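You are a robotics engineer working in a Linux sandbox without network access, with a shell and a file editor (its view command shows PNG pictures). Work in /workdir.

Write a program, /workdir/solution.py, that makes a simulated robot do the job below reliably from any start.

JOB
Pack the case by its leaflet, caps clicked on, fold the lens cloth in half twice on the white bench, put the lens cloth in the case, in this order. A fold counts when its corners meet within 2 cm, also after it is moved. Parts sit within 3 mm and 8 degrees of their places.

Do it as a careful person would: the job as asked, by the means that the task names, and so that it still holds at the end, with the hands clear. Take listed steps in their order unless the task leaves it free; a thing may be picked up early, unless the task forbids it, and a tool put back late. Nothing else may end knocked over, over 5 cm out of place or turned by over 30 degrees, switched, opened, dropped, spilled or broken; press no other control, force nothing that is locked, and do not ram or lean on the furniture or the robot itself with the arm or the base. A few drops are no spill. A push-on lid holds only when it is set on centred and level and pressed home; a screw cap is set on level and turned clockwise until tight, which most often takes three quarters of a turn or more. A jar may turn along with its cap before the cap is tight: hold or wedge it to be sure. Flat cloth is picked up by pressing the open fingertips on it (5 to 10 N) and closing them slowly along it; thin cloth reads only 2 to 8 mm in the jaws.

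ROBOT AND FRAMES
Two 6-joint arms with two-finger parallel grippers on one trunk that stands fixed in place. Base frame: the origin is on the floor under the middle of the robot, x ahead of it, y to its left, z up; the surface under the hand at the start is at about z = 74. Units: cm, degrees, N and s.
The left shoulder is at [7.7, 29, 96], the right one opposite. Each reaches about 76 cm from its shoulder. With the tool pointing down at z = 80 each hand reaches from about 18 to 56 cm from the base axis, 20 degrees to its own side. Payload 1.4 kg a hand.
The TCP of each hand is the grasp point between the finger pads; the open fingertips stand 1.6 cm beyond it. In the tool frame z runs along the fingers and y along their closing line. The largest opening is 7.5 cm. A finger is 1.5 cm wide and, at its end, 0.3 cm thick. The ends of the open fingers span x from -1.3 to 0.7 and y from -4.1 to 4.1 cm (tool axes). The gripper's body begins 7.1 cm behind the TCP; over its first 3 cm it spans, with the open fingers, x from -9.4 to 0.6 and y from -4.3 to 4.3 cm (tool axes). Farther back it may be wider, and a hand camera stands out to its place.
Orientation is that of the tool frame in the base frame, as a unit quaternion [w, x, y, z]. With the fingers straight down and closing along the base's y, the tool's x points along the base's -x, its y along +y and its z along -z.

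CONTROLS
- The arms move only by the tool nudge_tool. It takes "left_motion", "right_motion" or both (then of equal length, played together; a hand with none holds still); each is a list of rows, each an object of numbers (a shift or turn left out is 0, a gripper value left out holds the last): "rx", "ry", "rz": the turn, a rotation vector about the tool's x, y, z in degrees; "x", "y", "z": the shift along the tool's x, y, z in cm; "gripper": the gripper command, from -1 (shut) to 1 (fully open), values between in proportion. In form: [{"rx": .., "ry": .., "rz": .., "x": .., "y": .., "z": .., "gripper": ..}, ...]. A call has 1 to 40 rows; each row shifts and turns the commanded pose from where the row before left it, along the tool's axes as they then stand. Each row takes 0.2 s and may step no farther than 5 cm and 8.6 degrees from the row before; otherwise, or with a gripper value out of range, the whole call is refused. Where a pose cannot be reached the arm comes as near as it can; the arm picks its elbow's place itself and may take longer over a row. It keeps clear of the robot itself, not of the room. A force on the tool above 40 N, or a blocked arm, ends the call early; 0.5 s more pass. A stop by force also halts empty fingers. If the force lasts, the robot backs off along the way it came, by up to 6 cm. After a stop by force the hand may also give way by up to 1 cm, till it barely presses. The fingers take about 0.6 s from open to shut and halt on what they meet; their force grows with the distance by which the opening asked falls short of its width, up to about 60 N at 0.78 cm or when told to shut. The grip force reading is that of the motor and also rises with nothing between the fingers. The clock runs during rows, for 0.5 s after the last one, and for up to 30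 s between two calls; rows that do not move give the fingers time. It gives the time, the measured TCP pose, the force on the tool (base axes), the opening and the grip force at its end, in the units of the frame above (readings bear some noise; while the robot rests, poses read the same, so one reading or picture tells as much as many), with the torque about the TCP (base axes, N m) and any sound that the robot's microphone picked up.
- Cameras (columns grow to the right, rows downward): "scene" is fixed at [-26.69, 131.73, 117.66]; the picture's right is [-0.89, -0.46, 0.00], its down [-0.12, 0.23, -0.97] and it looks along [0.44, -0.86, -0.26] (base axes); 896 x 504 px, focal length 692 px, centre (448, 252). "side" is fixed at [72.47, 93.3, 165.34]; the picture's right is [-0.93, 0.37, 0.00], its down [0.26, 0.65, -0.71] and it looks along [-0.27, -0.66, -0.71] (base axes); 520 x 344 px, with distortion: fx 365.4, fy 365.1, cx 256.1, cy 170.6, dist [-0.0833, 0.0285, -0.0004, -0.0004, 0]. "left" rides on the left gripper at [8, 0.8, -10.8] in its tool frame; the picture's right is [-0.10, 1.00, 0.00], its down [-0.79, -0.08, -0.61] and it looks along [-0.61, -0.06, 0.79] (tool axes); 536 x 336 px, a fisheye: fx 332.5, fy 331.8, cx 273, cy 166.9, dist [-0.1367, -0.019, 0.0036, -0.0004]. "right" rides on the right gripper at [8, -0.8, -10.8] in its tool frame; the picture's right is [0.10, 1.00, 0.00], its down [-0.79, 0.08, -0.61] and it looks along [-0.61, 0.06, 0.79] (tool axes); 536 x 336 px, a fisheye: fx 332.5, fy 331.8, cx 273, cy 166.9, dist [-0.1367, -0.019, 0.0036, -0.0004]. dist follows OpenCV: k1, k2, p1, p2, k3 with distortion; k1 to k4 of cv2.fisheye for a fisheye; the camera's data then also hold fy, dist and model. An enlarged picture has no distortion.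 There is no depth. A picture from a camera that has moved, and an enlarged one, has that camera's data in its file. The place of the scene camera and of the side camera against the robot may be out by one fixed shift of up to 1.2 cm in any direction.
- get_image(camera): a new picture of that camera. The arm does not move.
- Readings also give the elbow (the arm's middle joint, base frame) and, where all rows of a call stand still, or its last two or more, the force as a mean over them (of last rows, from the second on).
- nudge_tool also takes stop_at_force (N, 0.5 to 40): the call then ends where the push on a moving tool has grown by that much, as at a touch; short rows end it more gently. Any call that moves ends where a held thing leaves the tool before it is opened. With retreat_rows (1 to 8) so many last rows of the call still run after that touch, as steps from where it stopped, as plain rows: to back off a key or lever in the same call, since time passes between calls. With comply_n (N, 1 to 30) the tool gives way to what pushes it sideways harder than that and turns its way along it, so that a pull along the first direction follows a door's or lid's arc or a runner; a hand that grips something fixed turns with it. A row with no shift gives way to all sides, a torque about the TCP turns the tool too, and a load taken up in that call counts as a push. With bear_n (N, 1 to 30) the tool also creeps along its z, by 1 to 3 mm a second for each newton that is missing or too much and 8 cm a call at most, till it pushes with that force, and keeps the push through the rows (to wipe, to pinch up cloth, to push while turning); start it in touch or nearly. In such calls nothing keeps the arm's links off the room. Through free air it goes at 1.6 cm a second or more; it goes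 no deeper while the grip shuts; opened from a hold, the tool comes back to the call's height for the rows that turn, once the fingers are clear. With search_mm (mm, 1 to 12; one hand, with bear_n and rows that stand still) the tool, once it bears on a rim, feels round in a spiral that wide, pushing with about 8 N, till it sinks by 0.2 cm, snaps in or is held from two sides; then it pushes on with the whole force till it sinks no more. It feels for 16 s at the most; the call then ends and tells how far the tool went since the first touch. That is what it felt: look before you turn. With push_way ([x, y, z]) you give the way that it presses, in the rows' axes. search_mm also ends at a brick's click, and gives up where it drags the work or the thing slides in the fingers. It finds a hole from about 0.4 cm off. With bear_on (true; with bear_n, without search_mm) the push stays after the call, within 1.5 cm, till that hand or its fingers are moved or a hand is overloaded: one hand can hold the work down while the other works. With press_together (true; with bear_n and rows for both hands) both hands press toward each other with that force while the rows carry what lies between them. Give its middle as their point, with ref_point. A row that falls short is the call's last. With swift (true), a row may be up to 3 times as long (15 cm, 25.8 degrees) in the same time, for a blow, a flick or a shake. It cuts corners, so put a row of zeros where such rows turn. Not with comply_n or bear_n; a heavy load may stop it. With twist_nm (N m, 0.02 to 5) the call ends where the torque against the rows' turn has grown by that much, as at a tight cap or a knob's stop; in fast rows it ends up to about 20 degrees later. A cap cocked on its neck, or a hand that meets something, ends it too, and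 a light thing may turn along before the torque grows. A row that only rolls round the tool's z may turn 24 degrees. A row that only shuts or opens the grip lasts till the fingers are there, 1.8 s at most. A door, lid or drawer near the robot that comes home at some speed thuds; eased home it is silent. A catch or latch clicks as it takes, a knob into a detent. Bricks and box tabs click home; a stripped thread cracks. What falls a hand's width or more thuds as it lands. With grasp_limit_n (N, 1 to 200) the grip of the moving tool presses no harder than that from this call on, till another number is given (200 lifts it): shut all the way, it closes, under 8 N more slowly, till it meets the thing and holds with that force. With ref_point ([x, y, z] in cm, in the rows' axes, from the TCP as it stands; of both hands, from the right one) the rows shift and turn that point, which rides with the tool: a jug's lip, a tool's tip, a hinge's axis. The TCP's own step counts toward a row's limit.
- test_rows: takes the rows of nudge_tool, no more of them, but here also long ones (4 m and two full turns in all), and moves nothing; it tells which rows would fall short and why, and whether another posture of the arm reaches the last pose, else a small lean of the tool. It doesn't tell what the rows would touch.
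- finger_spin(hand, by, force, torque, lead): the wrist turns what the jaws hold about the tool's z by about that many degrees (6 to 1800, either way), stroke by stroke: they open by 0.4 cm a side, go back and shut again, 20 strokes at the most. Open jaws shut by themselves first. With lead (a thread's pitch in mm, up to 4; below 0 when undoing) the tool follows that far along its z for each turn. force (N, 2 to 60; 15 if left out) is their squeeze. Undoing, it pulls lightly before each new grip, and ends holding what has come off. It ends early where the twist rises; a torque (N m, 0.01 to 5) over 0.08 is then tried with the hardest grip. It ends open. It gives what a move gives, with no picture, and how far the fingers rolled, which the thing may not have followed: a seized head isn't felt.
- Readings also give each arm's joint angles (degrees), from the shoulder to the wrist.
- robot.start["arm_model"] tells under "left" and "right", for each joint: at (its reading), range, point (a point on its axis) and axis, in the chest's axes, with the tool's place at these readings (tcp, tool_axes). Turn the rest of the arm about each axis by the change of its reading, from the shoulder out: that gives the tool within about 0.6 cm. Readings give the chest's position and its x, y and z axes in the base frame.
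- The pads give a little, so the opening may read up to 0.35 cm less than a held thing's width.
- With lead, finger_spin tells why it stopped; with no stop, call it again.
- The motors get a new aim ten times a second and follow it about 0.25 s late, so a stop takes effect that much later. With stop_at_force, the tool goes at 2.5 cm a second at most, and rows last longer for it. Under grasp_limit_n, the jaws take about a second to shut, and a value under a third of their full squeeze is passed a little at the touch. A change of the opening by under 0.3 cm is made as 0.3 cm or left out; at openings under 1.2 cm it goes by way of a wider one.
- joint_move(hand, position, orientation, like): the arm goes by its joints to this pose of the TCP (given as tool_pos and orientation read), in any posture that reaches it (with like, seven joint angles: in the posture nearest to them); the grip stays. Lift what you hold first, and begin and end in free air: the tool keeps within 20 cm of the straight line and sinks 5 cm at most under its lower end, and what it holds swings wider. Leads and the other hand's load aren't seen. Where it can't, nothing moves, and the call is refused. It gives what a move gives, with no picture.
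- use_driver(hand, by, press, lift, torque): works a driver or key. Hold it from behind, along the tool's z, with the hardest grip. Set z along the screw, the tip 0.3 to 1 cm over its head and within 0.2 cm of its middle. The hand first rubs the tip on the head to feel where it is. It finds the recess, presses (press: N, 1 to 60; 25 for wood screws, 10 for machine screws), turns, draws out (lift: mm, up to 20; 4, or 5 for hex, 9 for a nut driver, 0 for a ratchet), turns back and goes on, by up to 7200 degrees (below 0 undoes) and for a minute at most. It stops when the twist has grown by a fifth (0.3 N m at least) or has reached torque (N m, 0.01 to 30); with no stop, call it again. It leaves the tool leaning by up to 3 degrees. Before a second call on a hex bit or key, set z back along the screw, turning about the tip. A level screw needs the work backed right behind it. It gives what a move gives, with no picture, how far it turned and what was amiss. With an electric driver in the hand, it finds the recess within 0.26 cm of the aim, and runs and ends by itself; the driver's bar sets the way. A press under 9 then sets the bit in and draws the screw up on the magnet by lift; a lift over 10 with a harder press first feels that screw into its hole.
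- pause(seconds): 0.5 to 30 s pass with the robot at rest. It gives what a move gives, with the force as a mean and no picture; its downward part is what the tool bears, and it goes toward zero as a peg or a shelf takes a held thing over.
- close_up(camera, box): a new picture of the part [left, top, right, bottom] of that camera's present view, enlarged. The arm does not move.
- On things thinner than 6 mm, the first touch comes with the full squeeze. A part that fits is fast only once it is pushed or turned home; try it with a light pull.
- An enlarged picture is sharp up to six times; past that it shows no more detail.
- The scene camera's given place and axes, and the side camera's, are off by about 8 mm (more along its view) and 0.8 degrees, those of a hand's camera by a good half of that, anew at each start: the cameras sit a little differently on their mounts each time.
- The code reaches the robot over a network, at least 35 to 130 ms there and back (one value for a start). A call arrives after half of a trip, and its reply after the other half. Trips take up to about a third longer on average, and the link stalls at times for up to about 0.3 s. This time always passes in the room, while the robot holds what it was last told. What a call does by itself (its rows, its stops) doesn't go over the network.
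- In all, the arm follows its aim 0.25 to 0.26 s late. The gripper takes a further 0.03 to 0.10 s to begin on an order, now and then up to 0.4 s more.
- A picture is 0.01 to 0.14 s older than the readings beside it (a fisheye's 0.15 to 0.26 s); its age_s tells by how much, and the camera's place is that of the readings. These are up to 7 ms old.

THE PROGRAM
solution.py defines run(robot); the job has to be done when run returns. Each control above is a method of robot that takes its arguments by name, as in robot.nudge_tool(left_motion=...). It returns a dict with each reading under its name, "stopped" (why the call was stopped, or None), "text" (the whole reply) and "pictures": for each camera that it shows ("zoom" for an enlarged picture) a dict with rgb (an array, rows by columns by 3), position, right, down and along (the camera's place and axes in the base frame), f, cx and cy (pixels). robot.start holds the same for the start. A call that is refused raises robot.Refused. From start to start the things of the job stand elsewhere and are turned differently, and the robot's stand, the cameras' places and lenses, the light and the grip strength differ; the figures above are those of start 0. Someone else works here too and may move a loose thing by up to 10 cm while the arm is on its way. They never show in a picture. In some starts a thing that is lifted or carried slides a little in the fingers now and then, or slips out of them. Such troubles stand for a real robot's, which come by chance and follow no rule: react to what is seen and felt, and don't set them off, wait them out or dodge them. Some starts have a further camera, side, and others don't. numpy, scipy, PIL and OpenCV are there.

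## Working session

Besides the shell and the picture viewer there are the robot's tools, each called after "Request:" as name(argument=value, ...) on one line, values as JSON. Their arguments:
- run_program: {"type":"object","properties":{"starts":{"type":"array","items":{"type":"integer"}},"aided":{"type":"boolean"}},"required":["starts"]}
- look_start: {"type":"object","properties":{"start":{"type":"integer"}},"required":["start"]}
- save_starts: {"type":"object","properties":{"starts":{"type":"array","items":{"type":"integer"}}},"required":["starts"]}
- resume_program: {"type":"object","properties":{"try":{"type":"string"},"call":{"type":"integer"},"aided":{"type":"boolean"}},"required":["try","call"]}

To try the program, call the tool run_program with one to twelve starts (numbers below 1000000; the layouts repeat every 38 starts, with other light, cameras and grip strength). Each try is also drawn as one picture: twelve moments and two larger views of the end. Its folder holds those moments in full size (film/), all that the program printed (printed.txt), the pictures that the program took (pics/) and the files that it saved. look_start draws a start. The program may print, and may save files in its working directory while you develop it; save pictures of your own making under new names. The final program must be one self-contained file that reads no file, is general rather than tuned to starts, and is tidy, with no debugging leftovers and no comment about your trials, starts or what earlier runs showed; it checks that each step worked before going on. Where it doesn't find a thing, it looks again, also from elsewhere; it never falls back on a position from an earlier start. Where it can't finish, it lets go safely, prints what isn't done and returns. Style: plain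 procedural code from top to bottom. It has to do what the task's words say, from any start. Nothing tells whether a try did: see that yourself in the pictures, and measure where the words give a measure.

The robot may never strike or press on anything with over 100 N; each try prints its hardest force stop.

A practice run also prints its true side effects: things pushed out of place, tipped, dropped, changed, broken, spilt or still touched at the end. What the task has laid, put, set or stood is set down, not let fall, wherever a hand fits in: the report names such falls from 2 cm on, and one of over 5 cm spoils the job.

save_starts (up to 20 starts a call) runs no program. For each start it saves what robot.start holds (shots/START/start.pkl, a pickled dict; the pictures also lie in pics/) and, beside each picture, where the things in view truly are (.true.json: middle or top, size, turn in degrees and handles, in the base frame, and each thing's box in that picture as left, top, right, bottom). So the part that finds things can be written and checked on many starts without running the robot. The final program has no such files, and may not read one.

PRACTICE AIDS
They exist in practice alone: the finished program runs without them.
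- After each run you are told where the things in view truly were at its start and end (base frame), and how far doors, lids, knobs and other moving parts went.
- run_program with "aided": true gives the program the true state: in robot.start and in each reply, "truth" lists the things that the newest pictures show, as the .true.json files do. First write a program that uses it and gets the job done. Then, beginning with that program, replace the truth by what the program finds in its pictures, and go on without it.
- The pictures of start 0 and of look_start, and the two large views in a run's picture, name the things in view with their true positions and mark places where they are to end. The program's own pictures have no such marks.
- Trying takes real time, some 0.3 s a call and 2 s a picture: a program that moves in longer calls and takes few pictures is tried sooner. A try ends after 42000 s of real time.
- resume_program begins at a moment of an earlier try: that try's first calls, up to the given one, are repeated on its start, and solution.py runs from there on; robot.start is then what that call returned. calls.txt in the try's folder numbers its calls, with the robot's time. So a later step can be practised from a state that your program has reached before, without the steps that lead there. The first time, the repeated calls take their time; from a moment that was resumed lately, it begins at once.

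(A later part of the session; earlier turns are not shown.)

Request:
run_program(starts=[3697,3690,3716,3686,3705,3689,3692,3695,3714,3710,3719,3717], aided=true)

```text
start 3697: the program ran to its end; ended at 880 s after 609 calls; force stops 0; side effects: none; picture: runs/113_start3697/film.png
truly, at the start (base frame, cm): polish tin middle [38.0, -22.0, 75.6], turned -149.0 degrees; eye loupe middle [39.4, -46.9, 75.8], turned -65.0 degrees; lens brush middle [28.4, -19.5, 77.8], turned 173.0 degrees; dust blower middle [30.0, -39.6, 78.6], turned -156.0 degrees; swab tube middle [38.0, -32.6, 77.5], turned -173.0 degrees; lens cleaner middle [34.2, -14.1, 78.1], turned 105.0 degrees; cleaner cap middle [33.0, -5.1, 75.3], turned 153.0 degrees; swab cap middle [38.8, -6.2, 74.7], turned -56.0 degrees; polish cap middle [29.2, -28.3, 74.6], turned 79.0 degrees; lens cloth middle [51.2, 20.3, 74.0], its own corners [[39.4, 37.3, 74.1], [34.4, 9.7, 74.1], [62.2, 4.1, 74.1], [67.3, 31.7, 74.1]], 100% lying open; white bench top [59.0, -6.5, 74.0], turned -90.0 degrees; case top [53.0, -30.9, 74.5], turned -90.0 degrees; blue case middle [53.0, -24.5, 75.2], turned -90.0 degrees
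truly, at the end (base frame, cm): polish tin middle [46.9, -11.8, 76.1], turned -119.0 degrees; eye loupe middle [46.9, -18.0, 76.3], turned -15.0 degrees; lens brush middle [53.1, -11.9, 78.3], turned 132.0 degrees; dust blower middle [53.1, -18.1, 79.1], turned -97.0 degrees; swab tube middle [59.3, -12.0, 77.9], turned -163.0 degrees; lens cleaner middle [59.2, -18.1, 78.6], turned 85.0 degrees; cleaner cap middle [59.2, -18.1, 82.0], turned 122.0 degrees; swab cap middle [59.3, -12.0, 81.2], turned -57.0 degrees; polish cap middle [46.9, -11.8, 77.5], turned 37.0 degrees; lens cloth middle [52.3, -30.7, 75.0], its own corners [[45.7, -23.9, 74.7], [44.6, -24.3, 75.5], [44.5, -25.9, 75.8], [46.8, -24.5, 74.6]], 28% lying open; white bench top [59.0, -6.5, 74.0], turned -90.0 degrees; case top [53.0, -30.9, 74.5], turned -90.0 degrees; lamp hood middle [47.5, 73.0, 76.8], turned -90.0 degrees; spot lens middle [37.5, 76.5, 74.5], turned -90.0 degrees
{'GRIP': array([ 0. , -4.2])}
PACK OK
fold 1 gap 0.4 -0.0 shear -0.4 -0.3 rel2 2.4/2.0 left 2.9/2.7

start 3690: the program ran to its end; ended at 888 s after 635 calls; force stops 0; side effects: none; picture: runs/113_start3690/film.png
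truly, at the start (base frame, cm): polish tin middle [31.2, -34.3, 75.6], turned -82.0 degrees; eye loupe middle [37.9, -22.4, 75.8], turned -93.0 degrees; lens brush middle [37.7, -28.2, 77.8], turned 51.0 degrees; dust blower middle [34.0, -43.2, 78.6], turned 106.0 degrees; swab tube middle [38.0, -8.8, 77.5], turned -84.0 degrees; lens cleaner middle [29.7, -26.4, 78.1], turned -116.0 degrees; cleaner cap middle [36.3, -3.0, 75.3], turned 171.0 degrees; swab cap middle [28.4, -4.0, 74.7], turned -64.0 degrees; polish cap middle [29.4, -19.3, 74.6], turned -78.0 degrees; lens cloth middle [47.6, 25.7, 74.0], its own corners [[33.2, 40.5, 74.1], [32.8, 12.4, 74.1], [61.1, 11.4, 74.1], [61.6, 39.5, 74.1]], 100% lying open; white bench top [59.0, -1.5, 74.0], turned -90.0 degrees; case top [53.0, -25.9, 74.5], turned -90.0 degrees; blue case middle [53.0, -19.5, 75.2], turned -90.0 degrees
truly, at the end (base frame, cm): polish tin middle [46.9, -6.8, 76.1], turned 18.0 degrees; eye loupe middle [46.8, -13.0, 76.3], turned -94.0 degrees; lens brush middle [53.0, -6.9, 78.3], turned 80.0 degrees; dust blower middle [53.0, -13.1, 79.1], turned 155.0 degrees; swab tube middle [59.3, -6.9, 77.9], turned -106.0 degrees; lens cleaner middle [59.3, -13.1, 78.6], turned -167.0 degrees; cleaner cap middle [59.3, -13.1, 82.0], turned 151.0 degrees; swab cap middle [59.3, -6.9, 81.2], turned -125.0 degrees; polish cap middle [46.9, -6.8, 77.5], turned -119.0 degrees; lens cloth middle [53.8, -26.9, 75.3], its own corners [[46.3, -22.4, 74.6], [47.5, -20.9, 75.0], [46.8, -21.0, 75.4], [46.7, -23.0, 74.6]], 25% lying open; white bench top [59.0, -1.5, 74.0], turned -90.0 degrees; case top [53.0, -25.9, 74.5], turned -90.0 degrees; lamp hood middle [47.5, 78.0, 76.8], turned -90.0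 degrees
{'GRIP': array([ 2.5, -4.2])}
PACK OK
fold 1 gap 0.6 -1.2 shear -0.3 -0.3 rel2 2.2/2.1 left 2.3/2.2

start 3716: the program ran to its end; ended at 965 s after 626 calls; force stops 0; side effects: none; picture: runs/113_start3716/film.png
truly, at the start (base frame, cm): polish tin middle [40.2, -47.1, 75.6], turned -83.0 degrees; eye loupe middle [38.0, -30.1, 75.8], turned 155.0 degrees; lens brush middle [36.6, -22.4, 77.8], turned -58.0 degrees; dust blower middle [31.2, -43.0, 78.6], turned -77.0 degrees; swab tube middle [24.5, -21.0, 77.5], turned 141.0 degrees; lens cleaner middle [35.8, -13.5, 78.1], turned 143.0 degrees; cleaner cap middle [41.7, -3.5, 75.3], turned -29.0 degrees; swab cap middle [30.8, -3.3, 74.7], turned 1.0 degrees; polish cap middle [30.8, -22.9, 74.6], turned -96.0 degrees; lens cloth middle [46.5, 15.8, 74.0], its own corners [[27.8, 24.5, 74.1], [37.6, -1.7, 74.1], [64.3, 7.4, 74.1], [54.6, 33.8, 74.1]], 100% lying open; white bench top [59.0, -6.5, 74.0], turned -90.0 degrees; case top [53.0, -30.9, 74.5], turned -90.0 degrees; blue case middle [53.0, -24.5, 75.2], turned -90.0 degrees
truly, at the end (base frame, cm): polish tin middle [46.8, -11.8, 76.1], turned -6.0 degrees; eye loupe middle [46.8, -18.0, 76.3], turned -165.0 degrees; lens brush middle [53.0, -11.9, 78.3], turned -49.0 degrees; dust blower middle [53.0, -18.1, 79.1], turned -28.0 degrees; swab tube middle [59.2, -12.0, 77.9], turned 49.0 degrees; lens cleaner middle [59.3, -18.1, 78.6], turned 122.0 degrees; cleaner cap middle [59.3, -18.1, 82.0], turned -60.0 degrees; swab cap middle [59.2, -12.0, 81.2], turned -29.0 degrees; polish cap middle [46.8, -11.8, 77.5], turned -126.0 degrees; lens cloth middle [52.3, -31.0, 74.9], its own corners [[45.9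, -24.4, 74.7], [44.9, -24.7, 75.7], [44.5, -25.8, 75.7], [46.5, -25.0, 74.6]], 27% lying open; white bench top [59.0, -6.5, 74.0], turned -90.0 degrees; case top [53.0, -30.9, 74.5], turned -90.0 degrees; lamp hood middle [47.5, 73.0, 76.8], turned -90.0 degrees; spot lens middle [37.5, 76.5, 74.5], turned -90.0 degrees
{'GRIP': array([ 0. , -4.2])}
PACK OK
fold 1 gap 0.9 -0.2 shear 0.0 -0.0 rel2 2.3/2.1 left 2.4/2.2

start 3686: the program ran to its end; ended at 930 s after 676 calls; force stops 0; side effects: none; picture: runs/113_start3686/film.png
truly, at the start (base frame, cm): polish tin middle [50.0, -36.8, 75.6], turned -76.0 degrees; eye loupe middle [42.6, -5.4, 75.8], turned 135.0 degrees; lens brush middle [50.4, 5.6, 77.8], turned 85.0 degrees; dust blower middle [42.1, -26.5, 78.6], turned -91.0 degrees; swab tube middle [42.6, -18.0, 77.5], turned 134.0 degrees; lens cleaner middle [36.1, -23.1, 78.1], turned 18.0 degrees; cleaner cap middle [33.7, 13.6, 75.3], turned 55.0 degrees; swab cap middle [43.3, 4.5, 74.7], turned -6.0 degrees; polish cap middle [34.0, -12.3, 74.6], turned -91.0 degrees; lens cloth middle [58.3, 26.6, 74.0], its own corners [[41.6, 38.7, 74.1], [46.1, 10.9, 74.1], [74.1, 14.9, 74.1], [69.6, 42.7, 74.1]], 100% lying open; white bench top [64.0, 3.5, 74.0], turned -90.0 degrees; case top [58.0, -20.9, 74.5], turned -90.0 degrees; blue case middle [58.0, -14.5, 75.2], turned -90.0 degrees
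truly, at the end (base frame, cm): polish tin middle [51.9, -1.8, 76.1], turned -16.0 degrees; eye loupe middle [51.8, -8.0, 76.3], turned 145.0 degrees; lens brush middle [58.0, -2.0, 78.3], turned 64.0 degrees; dust blower middle [58.0, -8.2, 79.1], turned -70.0 degrees; swab tube middle [64.3, -1.9, 77.9], turned 133.0 degrees; lens cleaner middle [64.3, -8.1, 78.6], turned -24.0 degrees; cleaner cap middle [64.3, -8.1, 82.0], turned 15.0 degrees; swab cap middle [64.3, -1.9, 81.2], turned -26.0 degrees; polish cap middle [51.9, -1.8, 77.5], turned -81.0 degrees; lens cloth middle [59.2, -20.6, 75.1], its own corners [[54.3, -12.9, 74.6], [53.5, -12.9, 75.2], [52.5, -13.5, 74.7], [55.9, -14.6, 74.5]], 28% lying open; white bench top [64.0, 3.5, 74.0], turned -90.0 degrees; case top [58.0, -20.9, 74.5], turned -90.0 degrees
{'GRIP': array([ 2.5, -4.2])}
PACK OK
fold 1 gap 0.8 -0.3 shear 0.0 0.1 rel2 2.3/2.3 left 3.6/3.6

start 3705: the program ran to its end; ended at 890 s after 619 calls; force stops 0; side effects: none; picture: runs/113_start3705/film.png
truly, at the start (base frame, cm): polish tin middle [31.9, -27.5, 75.6], turned 58.0 degrees; eye loupe middle [31.9, -35.8, 75.8], turned -111.0 degrees; lens brush middle [31.7, -1.7, 77.8], turned -168.0 degrees; dust blower middle [31.6, -43.4, 78.6], turned 43.0 degrees; swab tube middle [40.3, 0.8, 77.5], turned -103.0 degrees; lens cleaner middle [34.6, -11.9, 78.1], turned 15.0 degrees; cleaner cap middle [22.6, 9.1, 75.3], turned 179.0 degrees; swab cap middle [24.7, -2.9, 74.7], turned -143.0 degrees; polish cap middle [26.4, -17.6, 74.6], turned 80.0 degrees; lens cloth middle [42.9, 20.7, 74.0], its own corners [[26.6, 33.3, 74.1], [30.2, 5.4, 74.1], [58.3, 8.5, 74.1], [54.8, 36.4, 74.1]], 100%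 lying open; white bench top [54.0, -1.5, 74.0], turned -90.0 degrees; case top [48.0, -25.9, 74.5], turned -90.0 degrees; blue case middle [48.0, -19.5, 75.2], turned -90.0 degrees; leaflet middle [72.8, -18.9, 87.3], turned -83.0 degrees
truly, at the end (base frame, cm): polish tin middle [51.0, -3.4, 76.1], turned 75.0 degrees; eye loupe middle [51.7, -9.6, 76.3], turned -46.0 degrees; lens brush middle [57.2, -2.8, 78.3], turned 178.0 degrees; dust blower middle [57.9, -8.9, 79.1], turned 101.0 degrees; swab tube middle [63.4, -2.1, 77.9], turned -127.0 degrees; lens cleaner middle [64.0, -8.3, 78.6], turned 10.0 degrees; cleaner cap middle [64.0, -8.3, 82.0], turned 115.0 degrees; swab cap middle [63.4, -2.1, 81.2], turned 174.0 degrees; polish cap middle [51.0, -3.4, 77.5], turned 37.0 degrees; lens cloth middle [46.6, -24.7, 75.2], its own corners [[38.8, -21.2, 74.1], [40.1, -19.9, 74.2], [39.0, -21.0, 74.9], [39.8, -21.2, 74.1]], 19% lying open; white bench top [54.0, -1.5, 74.0], turned -90.0 degrees; case top [59.3, -21.7, 74.5], turned -84.0 degrees; lamp hood middle [42.5, 78.0, 76.8], turned -90.0 degrees
{'GRIP': array([ 0. , -4.2])}
PACK OK
fold 1 gap 0.9 -0.1 shear 0.0 0.1 rel2 2.4/2.3 left 2.0/2.0 left 1.8/1.8

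start 3689: the program ran to its end; ended at 889 s after 624 calls; force stops 0; side effects: none; picture: runs/113_start3689/film.png
truly, at the start (base frame, cm): polish tin middle [36.9, -25.2, 75.6], turned 74.0 degrees; eye loupe middle [28.5, -16.0, 75.8], turned 165.0 degrees; lens brush middle [30.0, -2.8, 77.8], turned -88.0 degrees; dust blower middle [41.2, -35.3, 78.6], turned -59.0 degrees; swab tube middle [30.7, -26.0, 77.5], turned 82.0 degrees; lens cleaner middle [38.5, -1.5, 78.1], turned 165.0 degrees; cleaner cap middle [30.7, 6.8, 75.3], turned -12.0 degrees; swab cap middle [35.6, -8.3, 74.7], turned -61.0 degrees; polish cap middle [35.6, -15.6, 74.6], turned 8.0 degrees; lens cloth middle [47.3, 30.1, 74.0], its own corners [[30.4, 42.0, 74.1], [35.3, 14.3, 74.1], [63.3, 18.6, 74.1], [58.5, 46.3, 74.1]], 100% lying open; white bench top [59.0, 3.5, 74.0], turned -90.0 degrees; case top [53.0, -20.9, 74.5], turned -90.0 degrees; blue case middle [53.0, -14.5, 75.2], turned -90.0 degrees
truly, at the end (base frame, cm): polish tin middle [47.0, -1.9, 76.1], turned 116.0 degrees; eye loupe middle [47.1, -8.1, 76.3], turned 145.0 degrees; lens brush middle [53.2, -1.9, 78.3], turned -119.0 degrees; dust blower middle [53.3, -8.1, 79.1], turned -29.0 degrees; swab tube middle [59.4, -1.8, 77.9], turned 23.0 degrees; lens cleaner middle [59.5, -8.1, 78.6], turned 145.0 degrees; cleaner cap middle [59.5, -8.1, 82.0], turned -61.0 degrees; swab cap middle [59.4, -1.8, 81.2], turned -101.0 degrees; polish cap middle [47.0, -1.9, 77.5], turned 19.0 degrees; lens cloth middle [53.9, -20.9, 75.1], its own corners [[48.3, -15.0, 74.6], [47.2, -14.6, 74.9], [47.2, -14.6, 75.7], [46.8, -15.7, 74.6]], 26% lying open; white bench top [59.0, 3.5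, 74.0], turned -90.0 degrees; case top [53.3, -20.9, 74.5], turned -89.0 degrees
{'GRIP': array([ 2.5, -4.2])}
PACK OK
fold 1 gap -0.6 -2.4 shear 1.0 0.7 rel2 2.4/2.4 left 1.7/1.7

start 3692: the program ran to its end; ended at 1215 s after 926 calls; force stops 0; side effects: none; picture: runs/113_start3692/film.png
truly, at the start (base frame, cm): polish tin middle [41.8, -21.6, 75.6], turned -82.0 degrees; eye loupe middle [39.5, 15.6, 75.8], turned -176.0 degrees; lens brush middle [47.9, -7.6, 77.8], turned -89.0 degrees; dust blower middle [49.9, -42.2, 78.6], turned 51.0 degrees; swab tube middle [46.8, -27.7, 77.5], turned -31.0 degrees; lens cleaner middle [49.0, 2.8, 78.1], turned 37.0 degrees; cleaner cap middle [42.3, 2.3, 75.3], turned 174.0 degrees; swab cap middle [39.9, -7.7, 74.7], turned -107.0 degrees; polish cap middle [47.0, -13.1, 74.6], turned -7.0 degrees; lens cloth middle [54.9, 25.3, 74.0], its own corners [[39.0, 38.5, 74.1], [41.6, 10.4, 74.1], [69.9, 12.6, 74.1], [67.3, 40.6, 74.1]], 100% lying open; white bench top [69.0, 3.5, 74.0], turned -90.0 degrees; case top [63.0, -20.9, 74.5], turned -90.0 degrees; blue case middle [63.0, -14.5, 75.2], turned -90.0 degrees
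truly, at the end (base frame, cm): polish tin middle [56.8, -2.0, 76.1], turned -61.0 degrees; eye loupe middle [56.7, -8.1, 76.3], turned 175.0 degrees; lens brush middle [63.0, -1.9, 78.3], turned -110.0 degrees; dust blower middle [62.9, -8.1, 79.1], turned 90.0 degrees; swab tube middle [69.2, -2.0, 77.9], turned -23.0 degrees; lens cleaner middle [69.2, -8.1, 78.6], turned 23.0 degrees; cleaner cap middle [69.2, -8.1, 82.0], turned 153.0 degrees; swab cap middle [69.2, -2.0, 81.2], turned -137.0 degrees; polish cap middle [56.8, -2.0, 77.5], turned 13.0 degrees; lens cloth middle [62.2, -20.4, 75.1], its own corners [[57.6, -13.0, 74.6], [56.4, -12.7, 75.3], [55.2, -14.2, 74.7], [57.0, -13.8, 74.6]], 28% lying open; white bench top [69.0, 3.5, 74.0], turned -90.0 degrees; case top [63.0, -20.9, 74.5], turned -90.0 degrees
{'GRIP': array([ 0. , -4.2])}
PACK OK
fold 1 gap 1.4 -0.3 shear 0.2 0.3 rel2 3.3/3.3 left 2.7/2.7

start 3695: the program ran to its end; ended at 907 s after 649 calls; force stops 0; side effects: none; picture: runs/113_start3695/film.png
truly, at the start (base frame, cm): polish tin middle [53.3, -41.5, 75.6], turned -95.0 degrees; eye loupe middle [44.3, -42.1, 75.8], turned -132.0 degrees; lens brush middle [38.7, -37.8, 77.8], turned -90.0 degrees; dust blower middle [41.2, -32.2, 78.6], turned -104.0 degrees; swab tube middle [43.7, -1.0, 77.5], turned 175.0 degrees; lens cleaner middle [43.8, -10.0, 78.1], turned -67.0 degrees; cleaner cap middle [37.1, -3.0, 75.3], turned 165.0 degrees; swab cap middle [37.5, -13.6, 74.7], turned -15.0 degrees; polish cap middle [40.8, -20.0, 74.6], turned -3.0 degrees; lens cloth middle [46.6, 22.4, 74.0], its own corners [[30.4, 35.2, 74.1], [33.7, 7.2, 74.1], [61.9, 10.1, 74.1], [58.6, 38.0, 74.1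]], 100% lying open; white bench top [64.0, -1.5, 74.0], turned -90.0 degrees; case top [58.0, -25.9, 74.5], turned -90.0 degrees; blue case middle [58.0, -19.5, 75.2], turned -90.0 degrees
truly, at the end (base frame, cm): polish tin middle [51.9, -6.8, 76.1], turned -66.0 degrees; eye loupe middle [51.8, -13.1, 76.3], turned -72.0 degrees; lens brush middle [58.0, -6.9, 78.3], turned -61.0 degrees; dust blower middle [58.0, -13.1, 79.1], turned -125.0 degrees; swab tube middle [64.3, -6.9, 77.9], turned 139.0 degrees; lens cleaner middle [64.2, -13.2, 78.6], turned -79.0 degrees; cleaner cap middle [64.2, -13.2, 82.0], turned 132.0 degrees; swab cap middle [64.3, -6.9, 81.2], turned -46.0 degrees; polish cap middle [51.9, -6.8, 77.5], turned 15.0 degrees; lens cloth middle [59.2, -25.6, 75.1], its own corners [[51.8, -19.2, 74.6], [52.4, -19.5, 75.1], [52.3, -19.9, 75.0], [51.1, -21.4, 74.7]], 26% lying open; white bench top [64.0, -1.5, 74.0], turned -90.0 degrees; case top [58.0, -25.9, 74.5], turned -90.0 degrees
{'GRIP': array([ 2.5, -4.2])}
PACK OK
fold 1 gap 0.5 -0.2 shear -0.1 -0.0 rel2 1.1/0.8 left 2.3/2.3

start 3714: the program ran to its end; ended at 925 s after 617 calls; force stops 0; side effects: none; picture: runs/113_start3714/film.png
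truly, at the start (base frame, cm): polish tin middle [31.9, -49.0, 75.6], turned 156.0 degrees; eye loupe middle [27.2, -8.5, 75.8], turned -173.0 degrees; lens brush middle [28.0, -39.9, 77.8], turned 86.0 degrees; dust blower middle [27.3, -31.8, 78.6], turned -60.0 degrees; swab tube middle [22.6, -0.5, 77.5], turned 57.0 degrees; lens cleaner middle [34.0, -23.5, 78.1], turned -11.0 degrees; cleaner cap middle [20.8, -12.0, 75.3], turned 12.0 degrees; swab cap middle [34.5, -6.0, 74.7], turned -114.0 degrees; polish cap middle [25.0, -22.5, 74.6], turned -104.0 degrees; lens cloth middle [37.3, 14.9, 74.0], its own corners [[20.5, 26.9, 74.1], [25.1, -0.8, 74.1], [53.2, 3.3, 74.1], [48.6, 31.1, 74.1]], 100% lying open; white bench top [54.0, -6.5, 74.0], turned -90.0 degrees; case top [48.0, -30.9, 74.5], turned -90.0 degrees; blue case middle [48.0, -24.5, 75.2], turned -90.0 degrees
truly, at the end (base frame, cm): polish tin middle [42.9, -11.6, 76.1], turned -107.0 degrees; eye loupe middle [44.0, -17.8, 76.3], turned 166.0 degrees; lens brush middle [49.1, -10.7, 78.3], turned 166.0 degrees; dust blower middle [50.1, -16.8, 79.1], turned 26.0 degrees; swab tube middle [55.2, -9.7, 77.9], turned -13.0 degrees; lens cleaner middle [56.3, -15.8, 78.6], turned -3.0 degrees; cleaner cap middle [56.3, -15.8, 82.0], turned 102.0 degrees; swab cap middle [55.2, -9.7, 81.2], turned -134.0 degrees; polish cap middle [42.9, -11.6, 77.5], turned -164.0 degrees; lens cloth middle [49.2, -32.3, 75.5], its own corners [[42.0, -30.0, 78.7], [42.3, -28.2, 78.1], [42.9, -27.8, 77.5], [42.3, -30.7, 78.0]], 23% lying open; white bench top [54.0, -6.5, 74.0], turned -90.0 degrees; case top [52.3, -29.4, 74.5], turned -80.0 degrees; lamp hood middle [42.5, 73.0, 76.8], turned -90.0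 degrees; spot lens middle [32.5, 76.5, 74.5], turned -90.0 degrees; lamp hood middle [52.5, 73.0, 76.8], turned -90.0 degrees; blue case middle [51.2, -23.1, 75.2], turned -80.0 degrees
{'GRIP': array([ 0. , -4.2])}
PACK OK
fold 1 gap 0.4 0.0 shear -0.3 -0.3 rel2 1.5/1.0 left 3.0/3.0 PACK OK

start 3710: the program ran to its end; ended at 883 s after 614 calls; force stops 0; side effects: none; picture: runs/113_start3710/film.png
truly, at the start (base frame, cm): polish tin middle [34.5, -31.8, 75.6], turned 79.0 degrees; eye loupe middle [36.7, -21.3, 75.8], turned 128.0 degrees; lens brush middle [42.0, 11.8, 77.8], turned -35.0 degrees; dust blower middle [27.0, -22.9, 78.6], turned -110.0 degrees; swab tube middle [38.1, 6.2, 77.5], turned -168.0 degrees; lens cleaner middle [37.9, -3.6, 78.1], turned -88.0 degrees; cleaner cap middle [31.0, 18.3, 75.3], turned 178.0 degrees; swab cap middle [30.6, 1.1, 74.7], turned 62.0 degrees; polish cap middle [32.6, -13.1, 74.6], turned 51.0 degrees; lens cloth middle [45.6, 33.9, 74.0], its own corners [[29.7, 47.0, 74.1], [32.4, 19.0, 74.1], [60.6, 21.3, 74.1], [57.9, 49.3, 74.1]], 100% lying open; white bench top [59.0, 8.5, 74.0], turned -90.0 degrees; case top [53.0, -15.9, 74.5], turned -90.0 degrees; blue case middle [53.0, -9.5, 75.2], turned -90.0 degrees
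truly, at the end (base frame, cm): polish tin middle [46.9, 3.1, 76.1], turned 130.0 degrees; eye loupe middle [46.8, -3.1, 76.3], turned 148.0 degrees; lens brush middle [53.0, 3.2, 78.3], turned -26.0 degrees; dust blower middle [53.0, -3.0, 79.1], turned -162.0 degrees; swab tube middle [59.2, 3.1, 77.9], turned -147.0 degrees; lens cleaner middle [59.2, -3.1, 78.6], turned -108.0 degrees; cleaner cap middle [59.2, -3.1, 82.0], turned 137.0 degrees; swab cap middle [59.2, 3.1, 81.2], turned 102.0 degrees; polish cap middle [46.9, 3.1, 77.5], turned 71.0 degrees; lens cloth middle [53.9, -16.1, 75.1], its own corners [[46.8, -10.7, 74.6], [45.6, -11.6, 75.3], [46.0, -11.5, 75.7], [46.0, -13.0, 74.6]], 26% lying open; white bench top [59.0, 8.5, 74.0], turned -90.0 degrees; case top [53.0, -15.9, 74.5], turned -90.0 degrees
{'GRIP': array([ 2.5, -4.2])}
PACK OK
fold 1 gap -0.7 0.0 shear -0.5 -0.4 rel2 1.3/0.7 left 2.4/2.4

start 3719: the program ran to its end; ended at 879 s after 619 calls; force stops 0; side effects: none; picture: runs/113_start3719/film.png
truly, at the start (base frame, cm): polish tin middle [53.5, -48.6, 75.6], turned -31.0 degrees; eye loupe middle [34.9, -36.9, 75.8], turned 24.0 degrees; lens brush middle [44.1, -18.2, 77.8], turned -146.0 degrees; dust blower middle [42.5, -24.7, 78.6], turned -19.0 degrees; swab tube middle [43.8, -45.5, 77.5], turned 70.0 degrees; lens cleaner middle [44.2, -5.4, 78.1], turned 149.0 degrees; cleaner cap middle [39.0, -12.3, 75.3], turned -94.0 degrees; swab cap middle [32.2, -6.5, 74.7], turned 108.0 degrees; polish cap middle [35.4, -26.6, 74.6], turned -93.0 degrees; lens cloth middle [48.3, 18.5, 74.0], its own corners [[30.3, 28.5, 74.1], [38.0, 1.5, 74.1], [65.4, 8.8, 74.1], [57.7, 35.8, 74.1]],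 100% lying open; white bench top [64.0, -6.5, 74.0], turned -90.0 degrees; case top [58.0, -30.9, 74.5], turned -90.0 degrees; blue case middle [58.0, -24.5, 75.2], turned -90.0 degrees
truly, at the end (base frame, cm): polish tin middle [51.8, -11.8, 76.1], turned 39.0 degrees; eye loupe middle [51.9, -18.1, 76.3], turned 74.0 degrees; lens brush middle [58.0, -11.9, 78.3], turned -148.0 degrees; dust blower middle [57.9, -18.1, 79.1], turned -49.0 degrees; swab tube middle [64.3, -11.9, 77.9], turned 97.0 degrees; lens cleaner middle [64.3, -18.1, 78.6], turned 129.0 degrees; cleaner cap middle [64.3, -18.1, 82.0], turned -124.0 degrees; swab cap middle [64.3, -11.9, 81.2], turned 62.0 degrees; polish cap middle [51.8, -11.8, 77.5], turned -83.0 degrees; lens cloth middle [54.5, -30.6, 75.8], its own corners [[42.9, -29.0, 74.1], [51.3, -25.6, 74.8], [51.8, -25.4, 75.6], [42.4, -29.3, 74.1]], 28% lying open; white bench top [64.0, -6.5, 74.0], turned -90.0 degrees; case top [58.0, -30.9, 74.5], turned -90.0 degrees; spot lens middle [42.5, 76.5, 74.5], turned -90.0 degrees; lamp hood middle [52.5, 73.0, 76.8], turned -90.0 degrees
{'GRIP': array([ 0. , -4.2])}
PACK OK
fold 1 gap 0.1 -0.2 shear -0.3 -0.3 rel2 1.6/1.3 left 10.3/10.2 Not done: putting the cloth in the case, as the cloth has come unfolded.

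start 3717: the program ran to its end; ended at 934 s after 667 calls; force stops 0; side effects: none; picture: runs/113_start3717/film.png
truly, at the start (base frame, cm): polish tin middle [51.3, -58.2, 75.6], turned 174.0 degrees; eye loupe middle [38.6, -42.1, 75.8], turned 130.0 degrees; lens brush middle [39.8, -29.0, 77.8], turned 91.0 degrees; dust blower middle [46.3, -45.0, 78.6], turned 27.0 degrees; swab tube middle [38.0, -14.0, 77.5], turned -73.0 degrees; lens cleaner middle [47.5, -13.6, 78.1], turned 67.0 degrees; cleaner cap middle [39.0, -5.4, 75.3], turned 16.0 degrees; swab cap middle [46.6, -23.0, 74.7], turned 4.0 degrees; polish cap middle [37.8, -34.8, 74.6], turned -165.0 degrees; lens cloth middle [61.0, 10.7, 74.0], its own corners [[45.4, 24.2, 74.1], [47.4, -3.8, 74.1], [75.7, -2.4, 74.1], [73.8, 25.7, 74.1]], 100% lying open; white bench top [69.0, -11.5, 74.0], turned -90.0 degrees; case top [63.0, -35.9, 74.5], turned -90.0 degrees
truly, at the end (base frame, cm): polish tin middle [56.9, -16.9, 76.1], turned -117.0 degrees; eye loupe middle [56.8, -23.1, 76.3], turned -171.0 degrees; lens brush middle [63.1, -16.9, 78.3], turned 101.0 degrees; dust blower middle [63.0, -23.0, 79.1], turned 57.0 degrees; swab tube middle [69.3, -16.9, 77.9], turned -113.0 degrees; lens cleaner middle [69.2, -23.2, 78.6], turned 57.0 degrees; cleaner cap middle [69.2, -23.2, 82.0], turned -14.0 degrees; swab cap middle [69.3, -16.9, 81.2], turned 2.0 degrees; polish cap middle [56.9, -16.9, 77.5], turned -116.0 degrees; lens cloth middle [63.3, -36.1, 75.0], its own corners [[57.0, -28.6, 74.6], [57.9, -27.8, 75.1], [59.5, -28.3, 74.9], [57.9, -29.9, 74.5]], 26% lying open; white bench top [69.0, -11.5, 74.0], turned -90.0 degrees; case top [63.0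, -35.9, 74.5], turned -90.0 degrees; spot lens middle [47.5, 71.5, 74.5], turned -90.0 degrees; lamp hood middle [57.5, 68.0, 76.8], turned -90.0 degrees
{'GRIP': array([ 2.5, -4.2])}
PACK OK
fold 1 gap -0.2 -0.1 shear -0.7 -0.7 rel2 1.9/1.6 left 2.5/2.5
```

```bash
cd /workdir/dev; python3 stg.py 113 | cut -c1-190; for s in 3697 3690 3716 3686 3689 3692 3695 3710 3719 3717; do echo $s $(head -1 /workdir/runs/113_start$s/printed.txt) $(grep "^nipped" /workdir/runs/113_start$s/log.txt | sed 's/.* w //' | cut -c1-10) $(grep "aim edge" /workdir/runs/113_start$s/log.txt | cut -c1-16); grep "^LG" /workdir/runs/113_start$s/log.txt; done
```

```text
113:3686 |st +.0 +.8 n -.3 |sh +.0 +.9 z 0.5 1.3 w 0.19 0.80 |wa -.3 +.9 |rel 03 -.1 +.8 12 +1.0 -1.2 P -.5 +1.1 z 1.0 0.2 = 2.3
113:3689 |st -1.0 -.6 n -2.4 |sh -.7 -.7 z 0.1 0.0 w 0.22 0.18 |wa -.7 -.6 |rel 03 -.6 -.7 12 +1.8 -1.5 P -.3 +.0 z 1.2 1.1 = 2.4
113:3690 |st +.4 +.6 n -1.2 |sh -.2 +.8 z 0.6 0.0 w 0.34 0.28 |wa -.2 +.9 |rel 03 -.1 +.8 12 +.4 -1.4 P +.9 -.7 z 0.8 1.1 = 2.2
113:3692 |st -.2 +1.4 n -.3 |sh -.3 +1.3 z 0.7 0.6 w 0.30 0.24 |wa -.4 +1.3 |rel 03 -.4 +1.4 12 +1.7 -.6 P -.8 +1.7 z 0.9 0.2 = 3.3
113:3695 |st +.1 +.6 n -.2 |sh +.1 +.4 z 0.7 1.3 w 0.34 0.40 |wa +.0 +.4 |rel 03 +.3 +.5 12 +.3 -.2 P +.0 -.5 z 0.9 0.8 = 1.1
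113:3697 |st +.3 +.4 n -.0 |sh -.3 +1.5 z 0.5 0.2 w 0.45 0.43 |wa -.3 +1.6 |rel 03 +.0 +1.5 12 +1.3 +.1 P -.6 +.9 z 1.0 1.4 = 2.4
113:3705 |st +.0 +.9 n -.1 |sh -.2 +1.1 z 1.7 1.1 w 0.18 0.24 |wa -.3 +1.2 |rel 03 -.1 +1.1 12 +1.3 -1.1 P +.2 -1.1 z 0.5 0.6 = 2.4
113:3710 |st +.5 -.6 n +.0 |sh +.1 +.1 z 0.3 0.1 w 0.42 0.25 |wa +.1 +.2 |rel 03 +.2 +.3 12 +.6 -.3 P -.2 -.0 z 1.2 1.3 = 1.3
113:3714 |st +.4 +.4 n +.0 |sh +.3 +.4 z 0.4 0.1 w 0.49 0.40 |wa +.3 +.5 |rel 03 +.4 +.6 12 +.7 +.0 P -.4 -.1 z 0.9 1.3 = 1.5
113:3716 |st +.0 +1.0 n -.2 |sh -.1 +1.0 z 0.9 0.2 w 0.45 0.36 |wa +.0 +1.0 |rel 03 +.2 +1.0 12 +1.1 -.5 P -.4 +1.2 z 1.1 1.2 = 2.3
113:3717 |st +.7 -.1 n -.1 |sh +.5 +.1 z 1.1 0.1 w 0.20 0.37 |wa +.3 +1.1 |rel 03 +.4 +1.1 12 +1.3 +.1 P +.3 +.4 z 1.0 0.4 = 1.9
113:3719 |st +.3 +.1 n -.2 |sh +.3 +.3 z 0.3 0.0 w 0.41 0.45 |wa +.2 +.3 |rel 03 +.4 +.3 12 +.3 -.4 P +.6 -.8 z 0.9 1.2 = 1.6
3697 {'GRIP': array([ 0. , -4.2])} 7.5 0.25 [ aim edge -0.1787
LG stroked2_1 -0.87 0.99 1.58 -0.02 -0.11 1.52 1.0 1.4 2.83
LG stroked2_2 -0.59 0.89 1.3 0.08 -0.02 1.49 0.9 1.3 2.41
LG free_1 -0.59 0.89 1.3 0.08 -0.02 1.49 0.9 1.3 2.41
LG nipped_1 -0.73 1.38 1.65 -0.42 0.27 1.07 0.9 1.2 2.82
LG dragged_1 -0.47 1.53 1.6 -0.57 0.41 0.9 0.9 1.2 2.78
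LG dragged_2 -0.7 1.45 1.66 -0.44 0.37 1.0 0.9 1.2 2.82
LG dragged_3 -0.76 1.45 1.6 -0.29 0.29 1.0 0.9 1.2 2.79
LG dragged_4 -0.71 1.44 1.7 -0.28 0.29 1.0 0.9 1.2 2.79
LG dragged_5 -0.76 1.44 1.7 -0.29 0.19 1.0 0.9 1.2 2.85
LG dragged_6 -0.64 1.59 1.64 -0.47 0.36 1.25 0.8 1.2 3.01
LG dragged_7 -0.5 1.76 1.55 -0.48 0.44 1.42 0.8 1.1 3.11
LG dragged_8 -0.81 1.79 1.6 -0.19 0.19 1.6 0.8 1.0 3.25
LG dragged_9 -0.81 1.5 1.6 -0.09 0.59 1.1 0.9 1.2 2.75
LG dragged_10 -0.81 1.6 1.6 -0.09 0.59 1.1 0.9 1.2 2.82
LG left_1 -0.91 1.7 1.6 -0.09 0.59 1.1 0.9 1.2 2.95
3690 {'GRIP': array([ 2.5, -4.2])} 7.5 0.22 [ aim edge -0.1921
LG stroked2_1 0.67 -0.63 0.84 -1.71 -0.18 0.93 0.7 1.0 2.36
LG stroked2_2 0.86 -0.7 0.41 -1.44 -0.12 0.8 0.7 1.0 2.22
LG free_1 0.86 -0.7 0.41 -1.44 -0.12 0.8 0.7 1.0 2.22
LG nipped_1 1.11 -1.01 0.37 -0.53 -0.38 0.84 0.7 1.0 2.33
LG dragged_1 1.03 -1.1 0.76 -1.1 -0.04 0.09 0.7 1.0 2.29
LG dragged_2 1.51 -1.18 0.3 -0.9 0.32 -0.26 0.6 0.9 2.6
LG dragged_3 1.66 -1.1 0.24 -0.79 0.29 -0.29 0.5 0.9 2.58
LG dragged_4 1.68 -1.14 0.29 -0.87 0.29 -0.29 0.5 0.9 2.67
LG dragged_5 1.64 -1.17 0.21 -0.93 0.29 -0.29 0.5 0.8 2.64
LG dragged_6 1.73 -1.03 0.21 -0.77 0.27 -0.24 0.5 0.8 2.55
LG dragged_7 1.6 -1.02 0.02 -0.86 0.19 0.11 0.5 0.8 2.26
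LG dragged_8 2.06 -0.67 -0.03 -0.72 0.5 -0.05 0.5 0.6 2.57
LG dragged_9 2.54 -1.2 -0.38 -0.34 1.41 -0.78 0.1 0.5 3.75
LG dragged_10 2.18 -1.4 -0.4 -0.21 1.11 -0.48 0.2 0.8 3.41
LG left_1 1.77 -0.6 0.12 -0.7 0.59 0.42 0.4 0.8 2.28
3716 {'GRIP': array([ 0. , -4.2])} 7.5 0.21 [ aim edge -0.1768
LG stroked2_1 -0.52 1.17 0.95 -0.31 0.24 1.08 1.1 1.1 2.33
LG stroked2_2 -0.34 1.21 1.02 -0.43 0.21 0.98 1.0 1.1 2.34
LG free_1 -0.34 1.21 1.02 -0.43 0.21 0.98 1.0 1.1 2.34
LG nipped_1 -0.45 1.24 1.15 -0.36 0.33 1.05 1.0 1.1 2.39
LG dragged_1 -0.54 1.35 1.14 -0.26 0.29 1.04 1.0 1.1 2.48
LG dragged_2 -0.54 1.35 1.04 -0.29 0.2 1.01 1.0 1.1 2.48
LG dragged_3 -0.61 1.4 1.2 -0.49 0.19 1.1 1.0 1.0 2.66
LG dragged_4 -0.55 1.4 1.1 -0.4 0.2 1.0 1.0 1.0 2.53
LG dragged_5 -0.61 1.39 1.1 -0.39 0.29 1.0 1.0 1.0 2.53
LG dragged_6 -0.63 1.41 1.14 -0.44 0.22 1.08 1.0 1.0 2.62
LG dragged_7 -0.38 1.51 1.06 -0.67 0.36 1.0 1.0 1.0 2.65
LG dragged_8 -0.56 1.55 1.11 -0.59 0.19 1.1 1.0 0.9 2.75
LG dragged_9 -1.11 0.74 1.89 0.42 0.49 0.51 1.6 2.8 3.56
LG dragged_10 -0.46 1.45 1.1 -0.39 0.6 0.5 1.1 1.1 2.3
LG left_1 -0.56 1.5 1.1 -0.39 0.59 0.61 1.1 1.1 2.42
3686 {'GRIP': array([ 2.5, -4.2])} 7.49 0.23 aim edge -0.0219
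LG stroked2_1 -0.54 0.98 1.24 -1.05 -0.03 0.9 1.0 0.1 2.28
LG stroked2_2 -0.44 1.08 1.04 -1.16 -0.03 0.8 0.9 0.1 2.29
LG free_1 -0.44 1.08 1.04 -1.16 -0.03 0.8 0.9 0.1 2.29
LG nipped_1 -0.33 1.12 0.94 -0.96 0.06 0.9 0.9 0.2 2.2
LG dragged_1 -0.56 1.19 1.05 -0.86 -0.0 1.08 0.8 0.2 2.43
LG dragged_2 -0.66 1.19 1.15 -0.68 -0.17 1.13 0.8 0.1 2.48
LG dragged_3 -0.71 1.27 1.19 -0.8 -0.09 1.11 0.8 0.1 2.6
LG dragged_4 -0.7 1.27 1.13 -0.72 -0.14 1.2 0.8 0.2 2.61
LG dragged_5 -0.72 1.2 1.27 -0.76 -0.13 1.2 0.8 0.2 2.61
LG dragged_6 -0.63 1.25 1.26 -0.71 -0.18 1.25 0.8 0.2 2.62
LG dragged_7 -0.52 1.39 1.06 -0.86 -0.02 1.3 0.7 0.1 2.69
LG dragged_8 -0.74 1.42 1.27 -0.75 -0.24 1.37 0.7 0.0 2.9
LG dragged_9 -0.25 1.48 0.77 -0.7 0.65 0.86 0.7 0.3 2.3
LG dragged_10 0.46 1.94 0.67 -0.85 1.5 1.41 0.7 0.3 3.21
LG dragged_11 0.52 1.96 0.71 -0.89 1.58 1.42 0.7 0.3 3.27
LG left_1 0.51 2.11 0.62 -0.99 1.67 1.63 0.7 0.2 3.58
3689 {'GRIP': array([ 2.5, -4.2])} 7.51 0.22 aim edge 0.00560
LG stroked2_1 -0.36 -0.02 1.91 -1.55 -0.68 -0.77 1.1 1.0 2.46
LG stroked2_2 -0.3 0.02 1.81 -1.53 -0.66 -0.67 1.1 1.0 2.37
LG free_1 -0.3 0.02 1.81 -1.53 -0.66 -0.67 1.1 1.0 2.37
LG nipped_1 0.38 -0.48 0.52 -0.36 -0.05 -1.55 1.0 0.9 1.85
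LG dragged_1 -0.03 -0.51 0.71 -0.0 0.1 -1.5 1.1 1.1 1.71
LG dragged_2 0.48 -0.71 0.22 0.23 0.47 -1.56 0.9 1.0 1.98
LG dragged_3 0.66 -0.61 0.18 0.09 0.53 -1.87 0.8 1.1 2.11
LG dragged_4 0.65 -0.6 0.14 -0.04 0.67 -1.93 0.8 1.1 2.11
LG dragged_5 0.65 -0.61 0.14 -0.04 0.67 -1.93 0.8 1.1 2.11
LG dragged_6 0.65 -0.61 0.19 -0.12 0.62 -1.84 0.8 1.1 2.06
LG dragged_7 0.68 -0.52 0.21 -0.19 0.59 -1.87 0.5 1.0 1.96
LG dragged_8 0.73 -0.55 0.06 -0.21 0.37 -1.85 0.5 1.1 1.96
LG dragged_9 1.41 0.09 -1.18 0.22 1.01 -2.07 0.2 1.3 3.01
LG dragged_10 1.28 -0.43 -0.82 0.63 1.09 -2.25 -0.1 0.8 3.01
LG dragged_11 1.0 0.02 -0.3 0.1 0.93 -1.89 0.2 1.0 2.14
LG left_1 0.75 0.36 0.0 0.0 0.72 -1.49 0.3 1.1 1.66
3692 {'GRIP': array([ 0. , -4.2])} 7.5 0.2 [- aim edge 0.27823
LG stroked2_1 -0.95 1.77 1.63 -0.85 -0.24 1.29 1.0 0.1 3.41
LG stroked2_2 -0.75 1.73 1.72 -0.65 -0.34 1.39 0.8 0.1 3.28
LG free_1 -0.75 1.73 1.72 -0.65 -0.34 1.39 0.8 0.1 3.28
LG nipped_1 -0.42 1.72 1.62 -0.72 -0.04 1.22 0.8 0.1 2.97
LG dragged_1 -0.19 1.54 1.55 -0.87 0.17 0.84 0.8 0.1 2.55
LG dragged_2 -0.15 1.65 1.45 -0.89 0.18 0.84 0.8 0.1 2.63
LG dragged_3 -0.21 1.6 1.6 -0.89 0.2 0.9 0.8 0.1 2.66
LG dragged_4 -0.16 1.6 1.5 -0.99 0.2 0.8 0.8 0.1 2.63
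LG dragged_5 -0.21 1.6 1.5 -0.89 0.1 0.9 0.8 0.1 2.66
LG dragged_6 -0.05 1.59 1.35 -1.05 0.28 0.85 0.8 0.1 2.61
LG dragged_7 0.02 1.6 1.42 -1.08 0.29 0.9 0.8 0.1 2.65
LG dragged_8 -0.13 1.95 1.41 -0.78 0.6 -0.29 0.6 0.0 2.73
LG dragged_9 -0.37 1.45 1.72 -0.85 0.91 -0.41 0.8 0.1 2.69
LG left_1 -0.37 1.45 1.72 -0.85 0.91 -0.41 0.7 0.1 2.69
3695 {'GRIP': array([ 2.5, -4.2])} 7.51 0.29 aim edge 0.16637
LG stroked2_1 -0.19 -0.4 0.41 -0.29 0.19 0.5 0.8 0.8 1.07
LG stroked2_2 0.01 -0.45 0.3 -0.19 0.29 0.51 0.8 0.7 1.06
LG free_1 0.01 -0.45 0.3 -0.19 0.29 0.51 0.8 0.7 1.06
LG nipped_1 -0.29 -0.18 0.41 -0.06 0.15 0.62 0.8 0.6 0.88
LG dragged_1 -0.06 -1.13 0.52 0.15 0.5 0.01 0.6 0.6 1.43
LG dragged_2 0.07 -1.22 0.52 0.15 0.76 -0.16 0.6 0.6 1.54
LG dragged_3 0.08 -1.18 0.39 0.12 0.64 -0.08 0.6 0.6 1.44
LG dragged_4 0.07 -1.18 0.48 0.17 0.72 -0.03 0.6 0.6 1.45
LG dragged_5 0.14 -1.2 0.53 0.09 0.63 -0.08 0.6 0.6 1.52
LG dragged_6 0.12 -1.23 0.4 0.09 0.63 -0.13 0.6 0.6 1.52
LG dragged_7 -0.06 -1.11 0.54 0.0 0.6 -0.12 0.6 0.6 1.41
LG dragged_8 -0.1 -0.3 0.55 -0.12 0.59 0.38 0.4 0.4 0.82
LG dragged_9 0.98 -1.04 0.36 -0.01 1.91 -0.25 0.3 0.3 2.44
LG dragged_10 0.85 -1.18 0.39 0.06 2.23 -0.65 0.2 0.3 2.62
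LG dragged_11 0.93 -1.18 0.4 0.01 2.22 -0.74 0.2 0.3 2.73
LG left_1 0.63 -0.88 0.4 -0.09 2.22 -0.63 0.4 0.3 2.34
3710 {'GRIP': array([ 2.5, -4.2])} 7.5 0.22 [ aim edge -0.0436
LG stroked2_1 -0.2 -0.1 0.71 -0.29 0.29 0.31 1.1 1.2 1.31
LG stroked2_2 -0.2 -0.0 0.61 -0.29 0.19 0.3 1.1 1.2 1.3
LG free_1 -0.2 -0.0 0.61 -0.29 0.19 0.3 1.1 1.2 1.3
LG nipped_1 -0.25 -0.04 0.5 -0.01 0.21 0.29 1.1 1.2 1.27
LG dragged_1 -0.41 -0.34 0.6 0.09 0.16 0.16 1.1 1.2 1.44
LG dragged_2 0.03 -0.49 0.36 -0.04 0.77 -0.39 1.1 1.2 1.44
LG dragged_3 0.03 -0.45 0.22 0.02 0.87 -0.29 1.1 1.2 1.39
LG dragged_4 0.03 -0.45 0.22 0.02 0.87 -0.29 1.1 1.2 1.39
LG dragged_5 0.03 -0.45 0.27 -0.07 0.93 -0.38 1.1 1.2 1.44
LG dragged_6 0.07 -0.35 0.3 -0.09 0.82 -0.36 1.1 1.2 1.39
LG dragged_7 -0.0 -0.21 0.28 -0.15 0.7 -0.44 1.0 1.1 1.22
LG dragged_8 0.11 1.06 -0.03 -0.14 1.86 -0.74 0.7 0.9 2.44
LG dragged_9 0.89 -0.01 -0.22 0.45 2.54 -1.54 0.6 1.1 2.97
LG dragged_10 0.8 0.21 -0.3 0.5 2.51 -1.08 0.6 1.1 2.73
LG left_1 0.3 0.6 -0.1 0.4 2.31 -0.78 0.7 1.1 2.44
3719 {'GRIP': array([ 0. , -4.2])} 7.49 0.22 aim edge 0.45094
LG stroked2_1 0.42 -0.89 0.61 -0.49 0.39 0.31 0.8 1.1 1.57
LG stroked2_2 0.67 -0.84 0.31 -0.39 0.39 0.31 0.8 1.1 1.57
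LG free_1 0.67 -0.84 0.31 -0.39 0.39 0.31 0.8 1.1 1.57
LG nipped_1 0.74 -0.73 0.47 -0.32 0.34 0.37 0.8 1.0 1.57
LG dragged_1 1.62 -3.41 0.57 -0.12 0.15 0.48 0.8 1.1 4.19
LG dragged_2 2.85 -4.61 0.48 -0.15 0.18 0.38 0.8 1.1 5.77
LG dragged_3 3.95 -4.91 0.2 -0.1 0.2 0.4 0.7 1.0 6.53
LG dragged_4 4.48 -5.22 0.2 0.0 0.1 0.5 0.7 1.1 7.13
LG dragged_5 4.44 -5.37 0.1 -0.1 0.1 0.5 0.7 1.0 7.23
LG dragged_6 4.41 -5.39 0.17 -0.15 0.13 0.48 0.5 1.0 7.23
LG dragged_7 3.51 -5.64 0.04 -0.31 0.15 0.4 0.4 1.0 6.93
LG dragged_8 3.6 -7.61 -0.2 0.3 0.2 0.2 0.3 1.0 8.69
LG dragged_9 3.77 -9.25 -0.21 0.7 0.51 -0.49 0.7 1.5 10.78
LG dragged_10 3.86 -9.2 -0.21 0.7 0.31 -0.6 0.7 1.5 10.78
LG left_1 3.8 -8.84 -0.21 0.5 0.31 -0.49 0.7 1.5 10.29
3717 {'GRIP': array([ 2.5, -4.2])} 7.5 0.2 [- aim edge -0.0077
LG stroked2_1 -0.12 0.49 1.2 0.06 0.34 1.22 1.3 0.3 1.84
LG stroked2_2 0.33 0.42 1.29 0.16 0.35 1.12 1.0 0.4 1.85
LG free_1 0.33 0.42 1.29 0.16 0.35 1.12 1.0 0.4 1.85
LG nipped_1 0.97 -0.43 0.43 1.57 0.39 1.07 0.7 0.5 1.88
LG dragged_1 1.02 -0.9 0.4 1.65 0.54 1.03 0.6 0.4 2.34
LG dragged_2 1.07 -1.13 0.37 1.81 0.68 0.91 0.6 0.3 2.57
LG dragged_3 1.07 -1.13 0.36 1.81 0.68 0.91 0.6 0.3 2.57
LG dragged_4 1.07 -1.11 0.32 1.82 0.74 0.9 0.6 0.3 2.55
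LG dragged_5 1.13 -1.13 0.32 1.82 0.61 0.94 0.6 0.3 2.61
LG dragged_6 1.08 -1.04 0.32 1.82 0.61 0.94 0.6 0.3 2.52
LG dragged_7 1.0 -1.16 0.43 1.72 0.76 0.93 0.6 0.4 2.55
LG dragged_8 0.68 -1.36 0.95 1.46 0.94 0.76 0.6 0.4 2.52
LG dragged_9 1.08 -0.63 0.08 1.22 0.84 0.74 0.9 2.0 2.64
LG dragged_10 1.68 -0.89 -0.17 1.6 0.94 0.92 0.4 0.3 2.57
LG dragged_11 1.28 -1.33 0.37 1.61 1.28 0.92 0.6 0.4 2.65
LG left_1 1.24 -1.21 0.45 1.61 1.27 0.94 0.6 0.4 2.54
```

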